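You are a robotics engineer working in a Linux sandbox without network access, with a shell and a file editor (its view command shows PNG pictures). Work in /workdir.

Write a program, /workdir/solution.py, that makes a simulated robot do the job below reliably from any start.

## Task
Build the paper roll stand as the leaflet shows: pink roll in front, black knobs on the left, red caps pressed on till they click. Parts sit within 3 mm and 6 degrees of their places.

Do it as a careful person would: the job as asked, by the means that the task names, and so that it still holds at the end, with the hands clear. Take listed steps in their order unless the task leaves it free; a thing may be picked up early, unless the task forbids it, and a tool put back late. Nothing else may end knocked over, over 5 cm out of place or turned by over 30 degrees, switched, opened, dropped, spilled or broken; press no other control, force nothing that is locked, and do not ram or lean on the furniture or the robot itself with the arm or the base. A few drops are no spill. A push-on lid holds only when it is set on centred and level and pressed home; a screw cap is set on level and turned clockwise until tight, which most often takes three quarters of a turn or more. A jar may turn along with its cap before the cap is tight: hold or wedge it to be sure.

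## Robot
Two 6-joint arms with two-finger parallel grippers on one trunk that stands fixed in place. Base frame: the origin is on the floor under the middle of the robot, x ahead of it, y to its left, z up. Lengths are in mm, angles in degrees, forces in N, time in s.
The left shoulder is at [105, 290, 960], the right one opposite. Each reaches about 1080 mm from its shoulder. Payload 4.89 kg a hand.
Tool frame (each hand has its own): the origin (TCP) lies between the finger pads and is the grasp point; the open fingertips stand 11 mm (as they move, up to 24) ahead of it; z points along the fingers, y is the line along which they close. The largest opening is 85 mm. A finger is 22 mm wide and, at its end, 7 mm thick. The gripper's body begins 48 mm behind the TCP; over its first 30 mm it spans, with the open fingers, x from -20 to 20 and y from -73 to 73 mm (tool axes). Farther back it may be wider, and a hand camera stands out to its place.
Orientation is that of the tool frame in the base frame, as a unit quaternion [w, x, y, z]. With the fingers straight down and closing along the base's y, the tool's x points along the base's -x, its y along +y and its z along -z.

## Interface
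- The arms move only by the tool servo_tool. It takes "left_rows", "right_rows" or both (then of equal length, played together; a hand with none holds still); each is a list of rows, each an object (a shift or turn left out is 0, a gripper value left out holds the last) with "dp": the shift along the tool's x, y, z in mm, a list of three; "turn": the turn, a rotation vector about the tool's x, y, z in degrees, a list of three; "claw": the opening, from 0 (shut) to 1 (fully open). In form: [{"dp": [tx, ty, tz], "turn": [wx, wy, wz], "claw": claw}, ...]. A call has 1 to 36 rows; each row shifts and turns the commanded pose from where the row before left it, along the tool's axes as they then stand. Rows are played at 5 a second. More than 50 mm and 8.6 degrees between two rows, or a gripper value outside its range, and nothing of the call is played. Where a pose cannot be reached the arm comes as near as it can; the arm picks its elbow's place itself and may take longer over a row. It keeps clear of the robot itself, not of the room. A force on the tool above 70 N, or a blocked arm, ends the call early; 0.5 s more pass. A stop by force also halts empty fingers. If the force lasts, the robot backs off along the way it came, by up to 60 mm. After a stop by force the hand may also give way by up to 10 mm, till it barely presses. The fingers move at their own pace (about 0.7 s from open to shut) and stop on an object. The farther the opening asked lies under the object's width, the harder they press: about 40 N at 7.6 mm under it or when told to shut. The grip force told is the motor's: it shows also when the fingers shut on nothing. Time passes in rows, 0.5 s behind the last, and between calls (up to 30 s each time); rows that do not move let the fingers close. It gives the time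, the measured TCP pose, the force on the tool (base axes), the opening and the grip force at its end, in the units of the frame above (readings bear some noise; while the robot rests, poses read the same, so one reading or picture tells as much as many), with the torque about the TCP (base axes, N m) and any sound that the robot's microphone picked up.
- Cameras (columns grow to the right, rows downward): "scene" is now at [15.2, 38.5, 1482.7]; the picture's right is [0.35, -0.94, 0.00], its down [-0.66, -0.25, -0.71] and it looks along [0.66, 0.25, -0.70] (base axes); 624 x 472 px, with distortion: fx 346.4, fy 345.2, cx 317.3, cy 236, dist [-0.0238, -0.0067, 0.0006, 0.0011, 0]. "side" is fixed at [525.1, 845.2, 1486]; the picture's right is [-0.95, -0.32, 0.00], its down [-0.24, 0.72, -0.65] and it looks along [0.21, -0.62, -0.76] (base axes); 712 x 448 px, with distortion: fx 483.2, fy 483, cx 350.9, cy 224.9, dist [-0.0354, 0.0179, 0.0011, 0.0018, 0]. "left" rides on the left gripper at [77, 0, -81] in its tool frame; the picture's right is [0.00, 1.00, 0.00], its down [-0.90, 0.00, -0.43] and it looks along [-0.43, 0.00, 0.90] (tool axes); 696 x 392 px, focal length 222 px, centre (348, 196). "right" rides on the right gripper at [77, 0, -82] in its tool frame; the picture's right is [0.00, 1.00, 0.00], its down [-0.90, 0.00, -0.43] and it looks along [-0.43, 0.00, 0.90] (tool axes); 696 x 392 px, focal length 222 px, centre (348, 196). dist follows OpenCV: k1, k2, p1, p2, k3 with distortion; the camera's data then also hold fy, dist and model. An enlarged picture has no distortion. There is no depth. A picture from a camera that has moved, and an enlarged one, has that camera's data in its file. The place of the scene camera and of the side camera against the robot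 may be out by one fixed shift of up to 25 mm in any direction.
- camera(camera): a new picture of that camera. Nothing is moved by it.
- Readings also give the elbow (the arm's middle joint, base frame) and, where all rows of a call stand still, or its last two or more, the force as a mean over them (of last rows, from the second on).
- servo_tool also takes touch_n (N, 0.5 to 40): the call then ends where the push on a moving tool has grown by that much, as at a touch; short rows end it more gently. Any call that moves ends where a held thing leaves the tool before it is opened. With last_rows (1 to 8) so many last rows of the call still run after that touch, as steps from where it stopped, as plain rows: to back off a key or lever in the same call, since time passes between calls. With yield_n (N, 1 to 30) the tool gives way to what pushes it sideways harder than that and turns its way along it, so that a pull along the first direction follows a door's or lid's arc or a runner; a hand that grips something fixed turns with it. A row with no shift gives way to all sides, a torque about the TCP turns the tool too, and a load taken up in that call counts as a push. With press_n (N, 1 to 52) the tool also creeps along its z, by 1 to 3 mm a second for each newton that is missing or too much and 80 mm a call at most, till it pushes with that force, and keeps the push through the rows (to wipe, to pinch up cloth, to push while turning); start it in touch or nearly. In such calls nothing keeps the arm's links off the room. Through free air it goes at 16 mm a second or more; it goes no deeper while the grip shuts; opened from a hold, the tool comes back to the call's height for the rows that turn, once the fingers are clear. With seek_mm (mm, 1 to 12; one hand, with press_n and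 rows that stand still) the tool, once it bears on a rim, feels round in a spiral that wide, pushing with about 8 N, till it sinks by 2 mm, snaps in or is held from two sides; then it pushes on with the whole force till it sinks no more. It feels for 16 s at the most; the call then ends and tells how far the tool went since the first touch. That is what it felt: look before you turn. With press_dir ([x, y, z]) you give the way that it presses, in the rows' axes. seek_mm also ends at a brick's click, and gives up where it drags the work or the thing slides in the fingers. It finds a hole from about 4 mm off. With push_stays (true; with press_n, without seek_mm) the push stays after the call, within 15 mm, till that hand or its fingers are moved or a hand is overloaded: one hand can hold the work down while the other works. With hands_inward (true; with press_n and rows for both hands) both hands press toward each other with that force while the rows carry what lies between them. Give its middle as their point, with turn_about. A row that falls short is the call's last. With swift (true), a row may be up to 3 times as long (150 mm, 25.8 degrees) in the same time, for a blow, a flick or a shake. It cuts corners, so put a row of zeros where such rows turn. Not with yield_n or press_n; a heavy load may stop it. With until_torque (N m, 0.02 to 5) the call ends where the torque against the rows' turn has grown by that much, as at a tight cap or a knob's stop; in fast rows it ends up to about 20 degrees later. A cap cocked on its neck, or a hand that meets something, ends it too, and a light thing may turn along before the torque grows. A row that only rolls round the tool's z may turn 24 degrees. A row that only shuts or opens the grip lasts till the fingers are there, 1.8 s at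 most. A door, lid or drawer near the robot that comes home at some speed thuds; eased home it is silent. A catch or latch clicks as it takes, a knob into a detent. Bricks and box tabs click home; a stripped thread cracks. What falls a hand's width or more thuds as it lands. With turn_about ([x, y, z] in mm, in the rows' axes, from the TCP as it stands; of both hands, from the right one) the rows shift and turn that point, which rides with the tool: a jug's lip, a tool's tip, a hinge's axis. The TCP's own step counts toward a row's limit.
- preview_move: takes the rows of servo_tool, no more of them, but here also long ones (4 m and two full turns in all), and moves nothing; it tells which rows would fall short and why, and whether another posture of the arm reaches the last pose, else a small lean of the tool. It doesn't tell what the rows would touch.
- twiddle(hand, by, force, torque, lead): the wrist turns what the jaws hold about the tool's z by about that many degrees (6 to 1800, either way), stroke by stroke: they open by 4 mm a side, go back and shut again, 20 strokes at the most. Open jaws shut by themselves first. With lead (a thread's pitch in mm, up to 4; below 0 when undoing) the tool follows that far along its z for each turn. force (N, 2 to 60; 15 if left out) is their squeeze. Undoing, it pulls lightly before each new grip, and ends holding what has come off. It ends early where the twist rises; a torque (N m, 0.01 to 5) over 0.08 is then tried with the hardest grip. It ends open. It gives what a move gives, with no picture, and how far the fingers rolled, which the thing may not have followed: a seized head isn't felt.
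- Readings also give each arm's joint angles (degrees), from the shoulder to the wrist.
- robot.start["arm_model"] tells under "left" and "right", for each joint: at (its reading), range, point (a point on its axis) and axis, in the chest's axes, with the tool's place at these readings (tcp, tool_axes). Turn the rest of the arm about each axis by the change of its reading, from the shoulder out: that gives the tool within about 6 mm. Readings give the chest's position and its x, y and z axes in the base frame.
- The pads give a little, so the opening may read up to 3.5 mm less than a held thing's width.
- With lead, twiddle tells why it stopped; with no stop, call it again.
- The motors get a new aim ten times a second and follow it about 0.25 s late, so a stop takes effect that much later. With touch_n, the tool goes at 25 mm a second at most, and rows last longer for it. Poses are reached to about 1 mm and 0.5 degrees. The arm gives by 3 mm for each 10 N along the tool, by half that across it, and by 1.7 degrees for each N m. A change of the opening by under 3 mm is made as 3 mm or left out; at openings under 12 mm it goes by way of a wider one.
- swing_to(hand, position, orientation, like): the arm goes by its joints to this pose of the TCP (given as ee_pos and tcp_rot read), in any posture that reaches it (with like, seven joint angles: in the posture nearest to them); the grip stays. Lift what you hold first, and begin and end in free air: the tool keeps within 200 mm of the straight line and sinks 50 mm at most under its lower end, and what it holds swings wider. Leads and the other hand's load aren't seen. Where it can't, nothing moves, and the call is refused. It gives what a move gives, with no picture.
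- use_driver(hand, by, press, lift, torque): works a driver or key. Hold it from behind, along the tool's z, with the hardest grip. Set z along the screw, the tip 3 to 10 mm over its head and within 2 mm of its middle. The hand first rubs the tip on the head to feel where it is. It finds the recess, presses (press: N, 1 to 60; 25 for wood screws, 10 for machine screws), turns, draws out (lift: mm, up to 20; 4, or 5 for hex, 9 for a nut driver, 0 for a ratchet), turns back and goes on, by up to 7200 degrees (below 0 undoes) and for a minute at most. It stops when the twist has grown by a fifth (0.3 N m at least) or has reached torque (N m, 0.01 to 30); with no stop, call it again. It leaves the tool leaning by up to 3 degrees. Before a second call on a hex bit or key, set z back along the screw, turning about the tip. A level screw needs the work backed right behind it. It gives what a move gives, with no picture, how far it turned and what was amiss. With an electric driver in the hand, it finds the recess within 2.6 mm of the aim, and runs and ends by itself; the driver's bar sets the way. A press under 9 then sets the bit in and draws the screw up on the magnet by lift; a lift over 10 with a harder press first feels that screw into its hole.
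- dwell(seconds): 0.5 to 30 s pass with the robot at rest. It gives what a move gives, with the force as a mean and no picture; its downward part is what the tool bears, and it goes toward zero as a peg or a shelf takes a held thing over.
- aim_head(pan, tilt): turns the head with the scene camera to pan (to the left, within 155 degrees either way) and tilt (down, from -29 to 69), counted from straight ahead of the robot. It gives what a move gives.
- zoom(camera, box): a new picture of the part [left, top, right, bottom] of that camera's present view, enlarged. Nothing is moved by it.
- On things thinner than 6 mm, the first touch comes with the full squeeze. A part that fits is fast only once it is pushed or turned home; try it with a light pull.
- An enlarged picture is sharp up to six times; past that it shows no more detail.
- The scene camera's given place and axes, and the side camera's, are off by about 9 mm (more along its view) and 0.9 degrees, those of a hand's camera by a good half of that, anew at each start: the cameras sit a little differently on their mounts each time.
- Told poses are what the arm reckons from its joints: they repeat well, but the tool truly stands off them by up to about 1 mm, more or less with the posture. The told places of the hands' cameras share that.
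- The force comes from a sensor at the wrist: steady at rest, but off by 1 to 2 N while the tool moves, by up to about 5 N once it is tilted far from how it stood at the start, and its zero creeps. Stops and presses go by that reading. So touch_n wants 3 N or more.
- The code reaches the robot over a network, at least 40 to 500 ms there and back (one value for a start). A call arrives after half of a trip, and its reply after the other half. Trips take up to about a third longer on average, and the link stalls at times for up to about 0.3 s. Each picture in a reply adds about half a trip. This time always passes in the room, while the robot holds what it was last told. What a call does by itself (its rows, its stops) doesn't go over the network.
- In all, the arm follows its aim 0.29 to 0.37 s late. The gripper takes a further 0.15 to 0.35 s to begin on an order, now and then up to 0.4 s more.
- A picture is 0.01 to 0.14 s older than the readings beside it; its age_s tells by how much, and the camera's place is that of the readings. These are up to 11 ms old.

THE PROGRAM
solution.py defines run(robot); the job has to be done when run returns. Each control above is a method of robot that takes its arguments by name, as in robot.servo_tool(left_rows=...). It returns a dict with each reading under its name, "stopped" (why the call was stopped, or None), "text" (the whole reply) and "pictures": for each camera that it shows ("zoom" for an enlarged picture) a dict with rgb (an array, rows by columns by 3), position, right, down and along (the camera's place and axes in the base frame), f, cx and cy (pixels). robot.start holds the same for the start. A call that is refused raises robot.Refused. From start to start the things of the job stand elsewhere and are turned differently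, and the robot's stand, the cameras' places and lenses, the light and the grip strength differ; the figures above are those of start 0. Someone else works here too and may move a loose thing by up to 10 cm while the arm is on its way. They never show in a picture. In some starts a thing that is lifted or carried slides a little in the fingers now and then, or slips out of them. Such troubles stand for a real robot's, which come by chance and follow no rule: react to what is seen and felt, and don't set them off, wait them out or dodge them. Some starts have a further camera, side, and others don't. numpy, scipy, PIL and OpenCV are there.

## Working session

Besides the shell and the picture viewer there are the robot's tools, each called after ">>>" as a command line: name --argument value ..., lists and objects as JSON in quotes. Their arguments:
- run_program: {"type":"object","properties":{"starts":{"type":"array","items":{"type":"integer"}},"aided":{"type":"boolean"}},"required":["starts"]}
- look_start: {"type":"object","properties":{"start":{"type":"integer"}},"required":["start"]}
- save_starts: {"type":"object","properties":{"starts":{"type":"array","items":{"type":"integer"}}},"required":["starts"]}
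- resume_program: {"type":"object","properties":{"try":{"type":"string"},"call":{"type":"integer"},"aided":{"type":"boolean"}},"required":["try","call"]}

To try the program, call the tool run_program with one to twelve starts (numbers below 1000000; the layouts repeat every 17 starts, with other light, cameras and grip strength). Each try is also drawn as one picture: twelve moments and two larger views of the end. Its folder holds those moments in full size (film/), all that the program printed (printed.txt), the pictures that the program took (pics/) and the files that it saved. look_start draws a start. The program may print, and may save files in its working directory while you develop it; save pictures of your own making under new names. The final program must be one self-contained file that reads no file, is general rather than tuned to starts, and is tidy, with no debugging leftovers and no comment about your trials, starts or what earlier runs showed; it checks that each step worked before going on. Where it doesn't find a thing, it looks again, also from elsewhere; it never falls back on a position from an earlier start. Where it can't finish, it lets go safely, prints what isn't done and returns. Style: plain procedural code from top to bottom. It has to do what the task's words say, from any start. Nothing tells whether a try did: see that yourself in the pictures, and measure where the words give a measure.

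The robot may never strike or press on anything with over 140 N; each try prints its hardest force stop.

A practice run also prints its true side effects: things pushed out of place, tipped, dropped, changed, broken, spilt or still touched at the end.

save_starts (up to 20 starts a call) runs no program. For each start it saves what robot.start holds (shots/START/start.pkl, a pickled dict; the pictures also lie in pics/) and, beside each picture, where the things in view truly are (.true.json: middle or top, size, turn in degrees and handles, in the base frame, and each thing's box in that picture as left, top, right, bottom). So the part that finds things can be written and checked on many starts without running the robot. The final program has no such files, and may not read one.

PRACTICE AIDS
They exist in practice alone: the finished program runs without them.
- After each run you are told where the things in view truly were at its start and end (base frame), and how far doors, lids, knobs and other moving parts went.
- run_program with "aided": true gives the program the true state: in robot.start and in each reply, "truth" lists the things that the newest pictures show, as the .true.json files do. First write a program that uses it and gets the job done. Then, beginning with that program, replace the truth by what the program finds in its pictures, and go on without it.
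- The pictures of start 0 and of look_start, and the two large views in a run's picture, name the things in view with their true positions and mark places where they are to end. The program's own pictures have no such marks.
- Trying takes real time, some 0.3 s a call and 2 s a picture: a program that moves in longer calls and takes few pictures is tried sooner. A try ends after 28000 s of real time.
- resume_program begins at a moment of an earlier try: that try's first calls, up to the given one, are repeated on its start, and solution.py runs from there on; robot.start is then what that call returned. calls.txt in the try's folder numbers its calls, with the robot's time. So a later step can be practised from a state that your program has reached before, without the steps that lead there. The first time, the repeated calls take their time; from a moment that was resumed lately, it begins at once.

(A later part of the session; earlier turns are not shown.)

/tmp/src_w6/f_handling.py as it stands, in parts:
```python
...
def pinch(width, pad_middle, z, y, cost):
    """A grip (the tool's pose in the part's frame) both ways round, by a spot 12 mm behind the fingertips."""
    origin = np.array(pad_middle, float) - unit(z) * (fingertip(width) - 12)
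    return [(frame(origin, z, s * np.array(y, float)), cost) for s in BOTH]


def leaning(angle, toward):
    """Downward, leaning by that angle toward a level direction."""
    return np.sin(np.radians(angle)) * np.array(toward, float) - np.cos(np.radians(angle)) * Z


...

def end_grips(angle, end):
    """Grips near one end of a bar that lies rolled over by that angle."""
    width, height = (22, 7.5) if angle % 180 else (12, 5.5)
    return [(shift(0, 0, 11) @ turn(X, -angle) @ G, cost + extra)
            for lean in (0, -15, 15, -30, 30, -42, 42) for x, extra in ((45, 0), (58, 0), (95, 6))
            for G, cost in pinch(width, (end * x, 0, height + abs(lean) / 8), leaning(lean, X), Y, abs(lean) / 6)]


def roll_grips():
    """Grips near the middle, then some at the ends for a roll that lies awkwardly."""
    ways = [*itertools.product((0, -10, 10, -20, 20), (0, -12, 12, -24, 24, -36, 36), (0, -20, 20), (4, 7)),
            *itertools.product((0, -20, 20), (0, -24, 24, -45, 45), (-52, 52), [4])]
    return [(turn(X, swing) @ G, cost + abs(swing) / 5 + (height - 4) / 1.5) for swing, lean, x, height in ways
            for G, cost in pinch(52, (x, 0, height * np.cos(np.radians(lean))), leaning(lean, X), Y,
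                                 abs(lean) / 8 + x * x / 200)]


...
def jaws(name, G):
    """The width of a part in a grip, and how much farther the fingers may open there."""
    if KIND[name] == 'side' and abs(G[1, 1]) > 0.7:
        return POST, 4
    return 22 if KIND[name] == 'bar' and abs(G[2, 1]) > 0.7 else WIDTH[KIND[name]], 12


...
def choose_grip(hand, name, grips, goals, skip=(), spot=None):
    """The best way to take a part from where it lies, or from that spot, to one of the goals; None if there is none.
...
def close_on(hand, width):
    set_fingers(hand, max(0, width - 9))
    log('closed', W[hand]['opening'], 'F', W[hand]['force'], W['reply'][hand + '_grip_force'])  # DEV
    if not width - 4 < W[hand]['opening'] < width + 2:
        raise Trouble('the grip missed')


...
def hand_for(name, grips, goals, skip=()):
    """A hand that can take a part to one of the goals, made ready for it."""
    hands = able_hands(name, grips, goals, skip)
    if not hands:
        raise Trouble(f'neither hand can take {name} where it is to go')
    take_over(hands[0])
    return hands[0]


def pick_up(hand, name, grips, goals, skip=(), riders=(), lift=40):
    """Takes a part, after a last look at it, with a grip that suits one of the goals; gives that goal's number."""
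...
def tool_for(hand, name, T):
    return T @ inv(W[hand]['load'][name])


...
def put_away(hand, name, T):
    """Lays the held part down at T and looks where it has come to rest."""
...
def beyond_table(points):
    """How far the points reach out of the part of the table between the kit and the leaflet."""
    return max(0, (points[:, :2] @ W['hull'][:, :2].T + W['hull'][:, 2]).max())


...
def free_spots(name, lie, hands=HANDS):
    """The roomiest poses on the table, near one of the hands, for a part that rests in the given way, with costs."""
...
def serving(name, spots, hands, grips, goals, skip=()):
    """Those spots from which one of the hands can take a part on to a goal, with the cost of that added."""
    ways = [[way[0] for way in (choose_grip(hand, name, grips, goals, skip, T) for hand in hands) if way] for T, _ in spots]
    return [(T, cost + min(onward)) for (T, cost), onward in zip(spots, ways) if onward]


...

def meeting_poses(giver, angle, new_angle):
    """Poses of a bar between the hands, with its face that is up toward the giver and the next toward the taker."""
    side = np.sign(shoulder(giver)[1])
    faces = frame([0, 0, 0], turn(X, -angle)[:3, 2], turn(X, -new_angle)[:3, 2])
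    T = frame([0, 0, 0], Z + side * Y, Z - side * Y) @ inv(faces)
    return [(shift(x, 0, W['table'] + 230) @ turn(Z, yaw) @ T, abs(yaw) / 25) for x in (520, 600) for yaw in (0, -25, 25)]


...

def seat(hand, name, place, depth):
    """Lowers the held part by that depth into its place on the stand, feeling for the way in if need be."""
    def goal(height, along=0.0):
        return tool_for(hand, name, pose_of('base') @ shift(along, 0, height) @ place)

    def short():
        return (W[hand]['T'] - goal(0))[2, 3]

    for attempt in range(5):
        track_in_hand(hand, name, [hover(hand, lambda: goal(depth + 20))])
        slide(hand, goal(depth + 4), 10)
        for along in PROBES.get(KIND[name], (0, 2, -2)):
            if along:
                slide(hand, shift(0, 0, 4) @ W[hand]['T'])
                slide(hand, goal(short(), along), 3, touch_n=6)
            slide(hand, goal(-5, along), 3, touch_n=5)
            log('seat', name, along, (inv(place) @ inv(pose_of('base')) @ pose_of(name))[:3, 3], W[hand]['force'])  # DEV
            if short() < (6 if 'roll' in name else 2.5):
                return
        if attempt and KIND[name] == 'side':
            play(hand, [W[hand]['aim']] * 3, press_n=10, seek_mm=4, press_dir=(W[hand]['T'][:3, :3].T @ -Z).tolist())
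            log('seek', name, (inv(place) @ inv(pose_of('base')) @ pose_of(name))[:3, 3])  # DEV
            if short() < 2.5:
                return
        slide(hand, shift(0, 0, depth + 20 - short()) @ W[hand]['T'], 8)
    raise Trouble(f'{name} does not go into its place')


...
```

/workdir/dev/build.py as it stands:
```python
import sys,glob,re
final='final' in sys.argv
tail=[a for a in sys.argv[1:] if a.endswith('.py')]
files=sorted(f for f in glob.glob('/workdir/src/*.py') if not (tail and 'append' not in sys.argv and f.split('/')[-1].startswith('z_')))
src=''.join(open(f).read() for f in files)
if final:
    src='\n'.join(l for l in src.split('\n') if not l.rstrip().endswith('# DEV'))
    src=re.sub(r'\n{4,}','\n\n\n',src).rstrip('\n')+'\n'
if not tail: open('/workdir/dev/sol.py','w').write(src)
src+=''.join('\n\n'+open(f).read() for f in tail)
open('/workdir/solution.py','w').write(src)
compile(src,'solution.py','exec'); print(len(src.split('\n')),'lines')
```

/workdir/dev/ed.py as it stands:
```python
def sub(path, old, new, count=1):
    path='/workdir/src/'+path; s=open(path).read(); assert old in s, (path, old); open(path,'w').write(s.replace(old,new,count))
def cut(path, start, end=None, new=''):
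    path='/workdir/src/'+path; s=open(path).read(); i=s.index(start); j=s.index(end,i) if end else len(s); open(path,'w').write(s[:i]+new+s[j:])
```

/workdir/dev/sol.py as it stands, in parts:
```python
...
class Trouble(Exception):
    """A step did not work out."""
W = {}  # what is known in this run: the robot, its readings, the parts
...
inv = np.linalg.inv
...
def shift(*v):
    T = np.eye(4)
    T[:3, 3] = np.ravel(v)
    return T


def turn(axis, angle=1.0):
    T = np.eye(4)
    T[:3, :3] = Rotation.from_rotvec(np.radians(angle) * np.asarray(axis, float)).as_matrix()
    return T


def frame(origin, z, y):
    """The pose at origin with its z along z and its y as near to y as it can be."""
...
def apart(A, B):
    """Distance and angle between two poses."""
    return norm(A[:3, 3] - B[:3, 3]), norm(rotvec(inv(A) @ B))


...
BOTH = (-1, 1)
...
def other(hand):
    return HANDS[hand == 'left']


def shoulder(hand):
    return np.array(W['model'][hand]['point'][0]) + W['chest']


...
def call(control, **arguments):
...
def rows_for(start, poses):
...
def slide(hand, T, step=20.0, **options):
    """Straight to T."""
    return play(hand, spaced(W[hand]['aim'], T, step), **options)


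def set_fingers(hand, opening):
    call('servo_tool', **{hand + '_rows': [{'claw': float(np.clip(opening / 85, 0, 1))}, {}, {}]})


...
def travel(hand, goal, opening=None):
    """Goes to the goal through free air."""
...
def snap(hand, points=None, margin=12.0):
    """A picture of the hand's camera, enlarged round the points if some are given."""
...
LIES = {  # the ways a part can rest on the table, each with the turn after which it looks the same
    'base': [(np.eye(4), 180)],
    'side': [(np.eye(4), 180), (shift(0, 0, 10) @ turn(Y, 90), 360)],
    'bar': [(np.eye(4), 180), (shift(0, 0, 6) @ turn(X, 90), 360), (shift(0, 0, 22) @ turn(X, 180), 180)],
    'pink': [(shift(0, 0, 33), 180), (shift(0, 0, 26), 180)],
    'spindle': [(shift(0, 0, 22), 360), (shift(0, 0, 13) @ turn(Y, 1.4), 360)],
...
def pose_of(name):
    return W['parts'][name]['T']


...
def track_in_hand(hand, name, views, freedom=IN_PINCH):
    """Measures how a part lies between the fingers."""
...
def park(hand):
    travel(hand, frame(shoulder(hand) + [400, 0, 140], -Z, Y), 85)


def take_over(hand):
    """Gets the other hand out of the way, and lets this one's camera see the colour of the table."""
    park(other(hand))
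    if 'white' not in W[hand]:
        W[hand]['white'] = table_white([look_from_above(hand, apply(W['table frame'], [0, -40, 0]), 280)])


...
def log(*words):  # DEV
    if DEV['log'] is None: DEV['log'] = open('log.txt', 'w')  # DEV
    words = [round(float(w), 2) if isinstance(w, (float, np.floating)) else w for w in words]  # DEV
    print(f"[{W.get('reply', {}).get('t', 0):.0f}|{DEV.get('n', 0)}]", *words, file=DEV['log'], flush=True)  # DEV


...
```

```bash
cd /workdir; cat src/g_stand.py
```

```text
# ---------------------------------------------------------------- moving the stand within reach

FORK_SLANT = 31  # between a bar and the line of the fingers when both touch it


def footprint_gaps(poses, skip=()):
    """For each pose of the base, its distance from the things that lie round it."""
    things = [apply(p['T'], SKIN[p['kind']]) for name, p in W['parts'].items() if name not in ['base', *W['built'], *skip]]
    points = np.vstack(things)
    points = points[(points[:, 2] < W['table'] + 45) & (norm(points - pose_of('base')[:3, 3], axis=1) < 480)]
    points = points[np.unique(np.floor(points[:, :2] / 6) @ [1, 1000], return_index=True)[1]]
    return np.array([(abs(apply(inv(T), points)[:, :2]) - [115, 100]).max(1).min() for T in poses])


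def handles(angle):
    """Holds for moving the stand, in its frame: (tool pose, cost, opening, width to shut on or None).

    To slide it, the fingers pinch a bar or the rim.  A pinch does not bear the twist that turning takes,
    so for that the open fingers straddle a bar at a slant, like a fork.
    """
    bars = [inv(pose_of('base')) @ pose_of(name) for name in W['built'] if KIND[name] == 'bar']
    if angle:
        slant = turn(Z, np.sign(angle) * (90 - FORK_SLANT - 5))
        return [(shift(T[:3, 3] + [x, 0, 0]) @ slant @ G, abs(x) / 30, 60, None) for T in bars for x in (0, -12, 12)
                for G, _ in pinch(60, (0, 0, 9), -Z, Y, 0)]
    if bars:
        return [(T @ G, cost, 24, 12) for T in bars for lean in (0, -20, 20) for x in (0, -30, 30)
                for G, cost in pinch(12, (x, 0, 11), leaning(lean, X), Y, abs(lean) / 10 + abs(x) / 30)]
    return [(G, cost, 32, 21.5) for s in BOTH for lean in (0, -15, 15) for y in (0, -45, 45) for G, cost in
            pinch(21.5, (104.2 * s, y, 24.5 + abs(lean) / 7), leaning(lean, Y), X, abs(lean) / 8 + abs(y) / 20)]


def choose_handle(hand, start, goal, angle):
    path = [start] + spaced(start, goal, 25)
    options = []
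    for G, cost, opening, width in handles(angle):
        if abs(np.diff([posture(hand, T @ G)[1] for T in path])).max() < 90:
            options.append((cost + max(reach_cost(hand, T @ G) for T in path), G, opening, width))
    for cost, G, opening, width in sorted(options, key=lambda option: option[0]):
        if cost < np.inf and clearance(hand, pose_of('base') @ G, opening, (), 8) > 0.5:
            return G, opening, width
    return None


def drag(hand, to=None, angle=0):
    """Slides the stand's middle to a place, or turns the stand about its middle."""
    def goal():
        return pose_of('base') @ turn(Z, angle) if angle else shift(to - pose_of('base')[:3, 3]) @ pose_of('base')

    start = pose_of('base')
    handle = choose_handle(hand, start, goal(), angle)
    if handle is None:
        raise Trouble('there is no hold on the stand')
    G, opening, width = handle
    log('drag', start[:2, 3], heading(start[:, 0]), '->', to, angle, 'grip', G[:3, 3], G[:3, 2])  # DEV
    hover(hand, lambda: raised(hand, pose_of('base') @ G, 75), 60)
    if apart(start, pose_of('base'))[0] > 15:
        raise Trouble('the stand has been moved')
    grip = pose_of('base') @ G
    slide(hand, raised(hand, grip, 40), opening=opening)
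    if slide(hand, grip, 5, touch_n=6) and apart(W[hand]['T'], grip)[0] > 3:
        raise Trouble('the fingers met something on their way to the stand')
    if width:
        close_on(hand, width)
    else:
        G = G @ turn(Z, -np.sign(angle) * 5)
    end = goal() @ turn(Z, 3 * np.sign(angle))
    poses = [T @ G for T in spaced(pose_of('base'), end, 10)]
    for _ in range(25):
        batch, poses = poses[:12], poses[12:]
        if play(hand, batch, loaded=True):
            poses = batch[np.argmin([sum(apart(T, W[hand]['T'])) for T in batch]) + 1:] + poses
        log('   dragging', W[hand]['force'], W['reply'][hand + '_wrist_torque'], W[hand]['opening'], *apart(W[hand]['T'], W[hand]['aim']))  # DEV
        if not poses or norm(W[hand]['force']) > 35:
            break
    pose = W[hand]['T'] @ inv(G)
    set_stand(shift(*pose[:2, 3], W['table']) @ turn(Z, heading(pose[:, 0])))
    eased = W[hand]['T'] @ turn(Z, np.sign(angle) * 5)
    if play(hand, [eased], loaded=True):
        play(hand, [eased], loaded=True)
    let_go(hand, 12 if width else 0, 75)
    set_fingers(hand, 60)
    if not track_stand(snap(hand)):
        find_stand(hand)


def stand_moves(hand, goal):
    """Free moves that take the stand to the goal: a slide, a turn and a slide, as far as they are needed."""
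    start = pose_of('base')
    angle = wrap(heading(goal[:, 0]) - heading(start[:, 0]))
    spots = [start[:3, 3]] + [goal[:3, 3] + [x, y, 0] for x in range(-60, 61, 20) for y in range(-60, 61, 20)]
    spots.sort(key=lambda p: 1.5 * norm(p - goal[:3, 3]) + norm(p - start[:3, 3]))
    least = min(6, footprint_gaps([start])[0] - 1)
    for spot in spots[:30] if abs(angle) > 3 else [goal[:3, 3]]:
        A, B = shift(spot - start[:3, 3]) @ start, shift(spot - goal[:3, 3]) @ goal
        legs = [(start, A, 0, least), (A, B, angle, 18), (B, goal, 0, 6)]
        legs = [leg for leg in legs if max(apart(*leg[:2])) > 3]
        if all(footprint_gaps(spaced(a, b, 12)).min() > gap and choose_handle(hand, a, b, turning)
               for a, b, turning, gap in legs):
            return [(b[:3, 3], turning) for a, b, turning, gap in legs]
    return None


def shortfall(T, needs):
    """How badly the hands reach what they need with the stand at T; needs are (hand, tool poses on the stand)."""
    worst = 0
    for hand, tools in needs:
        options = sorted(((reach_cost(hand, T @ G) + cost, T @ G) for G, cost in tools), key=lambda option: option[0])
        worst = max(worst, next((cost for cost, tool in options
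                                 if cost == np.inf or wrist_clearance(hand, tool, KIND, 8) > 2), np.inf))
        if worst == np.inf:
            break
    return worst


def stand_places(needs, yaws, skip):
    """The best poses for the stand with their costs, as if the skipped things were gone; yaws come with a cost."""
    table = W['table frame']
    here = (inv(table) @ pose_of('base'))[:3, 3]
    efforts = sorted((np.hypot(x - here[0], y - here[1]) / 40 + cost, x, y, yaw) for yaw, cost in yaws
                     for x in range(-180, 181, 15) for y in range(30, int(W['extent'][0][1]) + 85, -15))
    goals = [table @ shift(x, y, 0) @ turn(Z, yaw) for _, x, y, yaw in efforts]
    ranked = []
    for (effort, *_), T, gap in zip(efforts, goals, footprint_gaps(goals, skip)):
        if gap > 10 and (len(ranked) < 30 or effort < ranked[29][0]):
            ranked.append((effort + shortfall(T, needs) + max(0, 45 - gap) / 10, T))
            ranked.sort(key=lambda item: item[0])
    return ranked[:30] or [(np.inf, None)]


def make_way(bar, goal):
    """Moves a bar aside that lies where the stand is to go."""
    W['parts']['way'] = {'kind': 'base', 'T': goal}
    spots = free_spots(bar, np.eye(4))
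    del W['parts']['way']
    move_to_table(bar, bar_grips(), spots)


def leaves_room(T):
    """Whether there is room to thread a roll with the stand at T."""
    here = pose_of('base')
    set_stand(T)
    spots = threading_spots(W['hands'][0], spindle_grips()[:6:2], ROLLS[0], NAMES['spindle'][0], True)
    set_stand(here)
    return bool(spots)


def bring_within_reach(needs, for_rolls):
    """Slides the stand, no farther than it takes, to where the needs are in reach.

    For the rolls it must also face the robot and leave room to thread them.
    """
    hand = W['hands'][0]
    bar = min(NAMES['bar'], key=lambda name: norm(middle_of(name) - middle_of('base')))
    for _ in range(4):
        stand = pose_of('base')
        yaw = heading((inv(W['table frame']) @ stand)[:, 0])
        now = np.inf if for_rolls and (abs(yaw) > 35 or not leaves_room(stand)) else shortfall(stand, needs)
        if now < 6:
            return
        yaws = [0, -15, 15, -30, 30] + [yaw] * int(abs(yaw) < 30) if for_rolls else [yaw]
        yaws = [(a, abs(wrap(a - yaw)) / 15 + for_rolls * abs(a) / 30) for a in yaws]
        places = stand_places(needs, yaws, ())
        cost, goal = stand_places(needs, yaws, [bar])[0] if bar not in W['built'] else places[0]
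        log('stand cost', now, places[0][0], cost)  # DEV
        if cost + 5 < min(now, places[0][0]):
            make_way(bar, goal)
            places = stand_places(needs, yaws, ())
        for cost, goal in places:
            moves = cost < now - 2 and stand_moves(hand, goal)
            if moves and (not for_rolls or leaves_room(goal)):
                break
        else:
            return
        take_over(hand)
        for to, angle in moves:
            drag(hand, to, angle)
```

```bash
cd /workdir; python - <<'E'
import sys; sys.path.insert(0,'dev')
from ed import *
cut('f_handling.py','def end_grips(angle, end):','def roll_grips():','''def end_grips(angle, end, leans=(0, -15, 15, -30, 30, -42, 42)):
    """Grips near one end of a bar that lies rolled over by that angle; the leans count outward."""
    width, height = (22, 7.5) if angle % 180 else (12, 5.5)
    return [(shift(0, 0, 11) @ turn(X, -angle) @ G, cost + extra) for lean in leans for x, extra in ((45, 0), (58, 0), (95, 6))
            for G, cost in pinch(width, (end * x, 0, height + abs(lean) / 8), leaning(lean, -end * X), Y, abs(lean) / 6)]


''')
cut('f_handling.py','def meeting_poses(giver, angle, new_angle):','def seat(hand','''def meeting_poses(giver, end, angle, new_angle):
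    """Poses of a bar between the hands, over the table if that can be.

    The face that is up looks toward the giver and the next one toward the taker; if both are the same,
    the giver's end points toward it.
    """
    side = np.sign(shoulder(giver)[1])
    T = turn(Z, 90 * side * end) @ turn(X, angle)
    if new_angle != angle:
        faces = frame([0, 0, 0], turn(X, -angle)[:3, 2], turn(X, -new_angle)[:3, 2])
        T = frame([0, 0, 0], Z + side * Y, Z - side * Y) @ inv(faces)
    middles = np.array(list(itertools.product((540, 620, 700, 780), (-110, 0, 110), [W['table'] + 230])))
    return [(shift(middle) @ turn(Z, yaw) @ T, abs(yaw) / 25 + beyond_table(middle[None]) / 25 + abs(middle[1]) / 200)
            for middle in middles for yaw in (0, -25, 25)]


def hand_over(taker, name, meeting, G):
    """The other hand brings the part to the meeting pose, where the taker takes it with the grip G."""
    giver = other(taker)
    travel(giver, tool_for(giver, name, meeting))
    track_in_hand(giver, name, [snap(giver)])
    grip = pose_of(name) @ G
    travel(taker, grip @ shift(0, 0, -55), 45)
    if slide(taker, grip, 5, touch_n=6) and apart(W[taker]['T'], grip)[0] > 3:
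        raise Trouble(f'the fingers met something on their way to {name}')
    close_on(taker, jaws(name, G)[0])
    W[taker].update({'load': {name: inv(G)}, 'held width': W[taker]['opening'], 'taken from': W[giver]['taken from']})
    W[giver]['load'] = {}
    set_fingers(giver, 45)
    slide(giver, W[giver]['aim'] @ shift(0, 0, -70))
    park(giver)


def turn_over(name, grips, goals):
    """Gives a fallen bar a quarter turn toward upright by passing it to the other hand, and back if need be."""
    angle = 90 * (round(np.degrees(np.arctan2(*pose_of(name)[2, 1:3])) / 90) % 4)
    new_angle = 0 if angle % 180 else 90
    for back, giver, end in itertools.product((False, True), W['hands'], BOTH):
        taker, giving = other(giver), end_grips(angle, end)
        if not choose_grip(giver, name, giving, [(pose_of(name), 0)]):
            continue
        spots = free_spots(name, LIES['bar'][new_angle // 90][0], [giver if back else taker])
        spots = spots if new_angle else serving(name, spots, W['hands'], grips, goals)
        legs = [(taker, end_grips(new_angle, -end), spots)]
        if back:
            retaking = end_grips(new_angle, end, [42])
            meetings = serving(name, meeting_poses(taker, -end, new_angle, new_angle), [giver], retaking, spots)
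            legs = [(taker, end_grips(new_angle, -end, [42]), meetings), (giver, retaking, spots)]
        meetings = serving(name, meeting_poses(giver, end, angle, new_angle), [taker], *legs[0][1:])
        if choose_grip(giver, name, giving, meetings):
            break
    else:
        raise Trouble(f'{name} cannot be turned over')
    take_over(taker)
    take_over(giver)
    place = meetings[pick_up(giver, name, giving, meetings)][0]
    for taker, taking, onward in legs:
        G, _, goal = choose_grip(taker, name, taking, onward, (), place)[1:4]
        hand_over(taker, name, place, G)
        place = goal
    W[taker]['taken from'] = place
    put_away(taker, name, place)


''')
sub('f_handling.py','''    if not hands:
        raise Trouble(f'neither''','''    if not hands:
        W['lost'].append(name)
        raise Trouble(f'neither''')
E
python dev/build.py; export OMP_NUM_THREADS=1; time python dev/dry2.py bar =9 =11 =16 =33 =0 =5 2>&1 | cut -c1-150
```

```text
2288 lines
bar9 right built 10 drags 1 t 608 cpu 62 ok
bar11 right built 10 drags 3 t 663 cpu 51 ok
bar16 right built 10 drags 1 t 629 cpu 73 ok
bar33 right built 10 drags 1 t 621 cpu 72 ok
bar0 left built 10 drags 0 t 601 cpu 38 ok
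bar5 left built 10 drags 0 t 555 cpu 38 ok
real	3m42.735s
user	5m33.439s
sys	0m0.382s
```

```bash
cd /workdir; for r in 019_start41 019_start44 020_start41 024_start8 025_start2 026_start100 026_start101 026_start109; do grep -B4 "slipped" runs/$r/log.txt | grep "closed\|lifted\|left the tool\|slipped" | sed 's/  */ /g; s/F \[[^]]*\]//' | cut -c1-110 | sed "s/^/$r /"; done
```

```text
019_start41 [86|42] closed 19.9  33.3
019_start41 [88|43] left {} [745.7 -26. 867.3]  w 11.2 stopped in row 6 (left hand): the held thing left the tool; the com
019_start41 [88|43] TROUBLE side 2 slipped out of the fingers
019_start41 [108|56] closed 19.9  33.7
019_start41 [110|57] left {} [743.4 -26.1 867. ]  w 11.2 stopped in row 7 (left hand): the held thing left the tool; the c
019_start41 [110|57] TROUBLE side 2 slipped out of the fingers
019_start44 [79|29] closed 19.9  28.5
019_start44 [81|30] left {} [848.8 53.1 866.3]  w 11.2 stopped in row 7 (left hand): the held thing left the tool; the com
019_start44 [81|30] TROUBLE side 1 slipped out of the fingers
020_start41 [200|96] closed 11.9  37.1
020_start41 [202|97] lifted bar 1  [-0.05, 0.0, 0.01]
020_start41 [204|98] left {} [653.3 244.9 896.6]  w 2.4 stopped in row 5 (left hand): the held thing left the tool; the co
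020_start41 [204|98] TROUBLE bar 1 slipped out of the fingers
020_start41 [365|178] closed 50.8  40.9
020_start41 [367|179] left {} [789.2 -20.6 816. ]  w 40.2 stopped in row 7 (left hand): the held thing left the tool; the 
020_start41 [367|179] TROUBLE pink roll slipped out of the fingers
020_start41 [462|225] closed 51.4  41.4
020_start41 [464|226] left {} [919.3 425.4 823.7]  w 43.8 stopped in row 5 (left hand): the held thing left the tool; the 
020_start41 [464|226] TROUBLE brown roll slipped out of the fingers
024_start8 [388|181] closed 50.8  39.0
024_start8 [390|182] left {} [793.7 -45.1 816.5]  w 40.5 stopped in row 7 (left hand): the held thing left the tool; the 
024_start8 [390|182] TROUBLE pink roll slipped out of the fingers
025_start2 [112|40] closed 12.0  28.8
025_start2 [114|41] lifted bar 2  [0.03, -0.05, 0.02]
025_start2 [117|43] left {} [781.7 257.4 828.4]  w 2.0 stopped in row 5 (left hand): the held thing left the tool; the co
025_start2 [117|43] TROUBLE bar 2 slipped out of the fingers
026_start100 [148|72] closed 12.0  31.0
026_start100 [149|73] left {} [646.7 219.9 805.9]  w 2.9 stopped in row 5 (left hand): the held thing left the tool; the co
026_start100 [149|73] TROUBLE bar 1 slipped out of the fingers
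026_start101 [121|54] closed 12.2  25.7
026_start101 [123|55] lifted bar 2  [0.09, -0.1, -0.02]
026_start101 [127|57] right {} [ 744.9 -499.8 897.8]  w 2.7 stopped in row 7 (right hand): the held thing left the tool; th
026_start101 [127|57] TROUBLE bar 2 slipped out of the fingers
026_start109 [445|198] closed 51.7  41.6
026_start109 [447|199] lifted brown roll  [0.02, 0.01, -0.01]
026_start109 [456|202] left {} [787.1 -23. 835.4]  w 42.9 heard: thud | stopped in row 4 (left hand): the held thing left t
026_start109 [456|202] TROUBLE brown roll slipped out of the fingers
```

```bash
cd /workdir; cat > dev/t_drop.py <<'E'
_play, _close_on = play, close_on
DROP = {'left': None, 'right': None, 'n': 0}
def close_on(hand, width):
    _close_on(hand, width)
    if 'rng' not in DROP:
        DROP['rng'] = np.random.default_rng(int(abs(W['robot'].start['left_ee_pos'][0] * 1000 + W['robot'].start['pictures']['scene']['f'] * 7919)))
    r = DROP['rng']
    DROP[hand] = int(r.integers(4, 22)) if DROP['n'] < 3 and r.random() < 0.25 else None
def play(hand, poses, opening=None, loaded=False, **options):
    poses = list(poses)
    if W[hand]['load'] and DROP[hand] is not None and not options:
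        k = DROP[hand]
        if len(poses) <= k:
            DROP[hand] -= len(poses)
        else:
            DROP[hand] = None; DROP['n'] += 1
            batch = poses[:k + 2]
            rows = rows_for(W[hand]['aim'], batch) + [{}, {}, {}]
            rows[max(0, k - 2)]['claw'] = min(1, (W[hand]['opening'] + 16) / 85)
            names, W[hand]['load'] = list(W[hand]['load']), {}
            call('servo_tool', **{hand + '_rows': rows}); W[hand]['aim'] = batch[-1]
            W['lost'] += names
            log('TEST DROP', names, W[hand]['T'][:3, 3])
            raise Trouble(f'{names[0]} slipped (test)')
    elif not W[hand]['load']:
        DROP[hand] = None
    return _play(hand, poses, opening, loaded, **options)
E
python dev/build.py append dev/t_drop.py
```

```text
2317 lines
```

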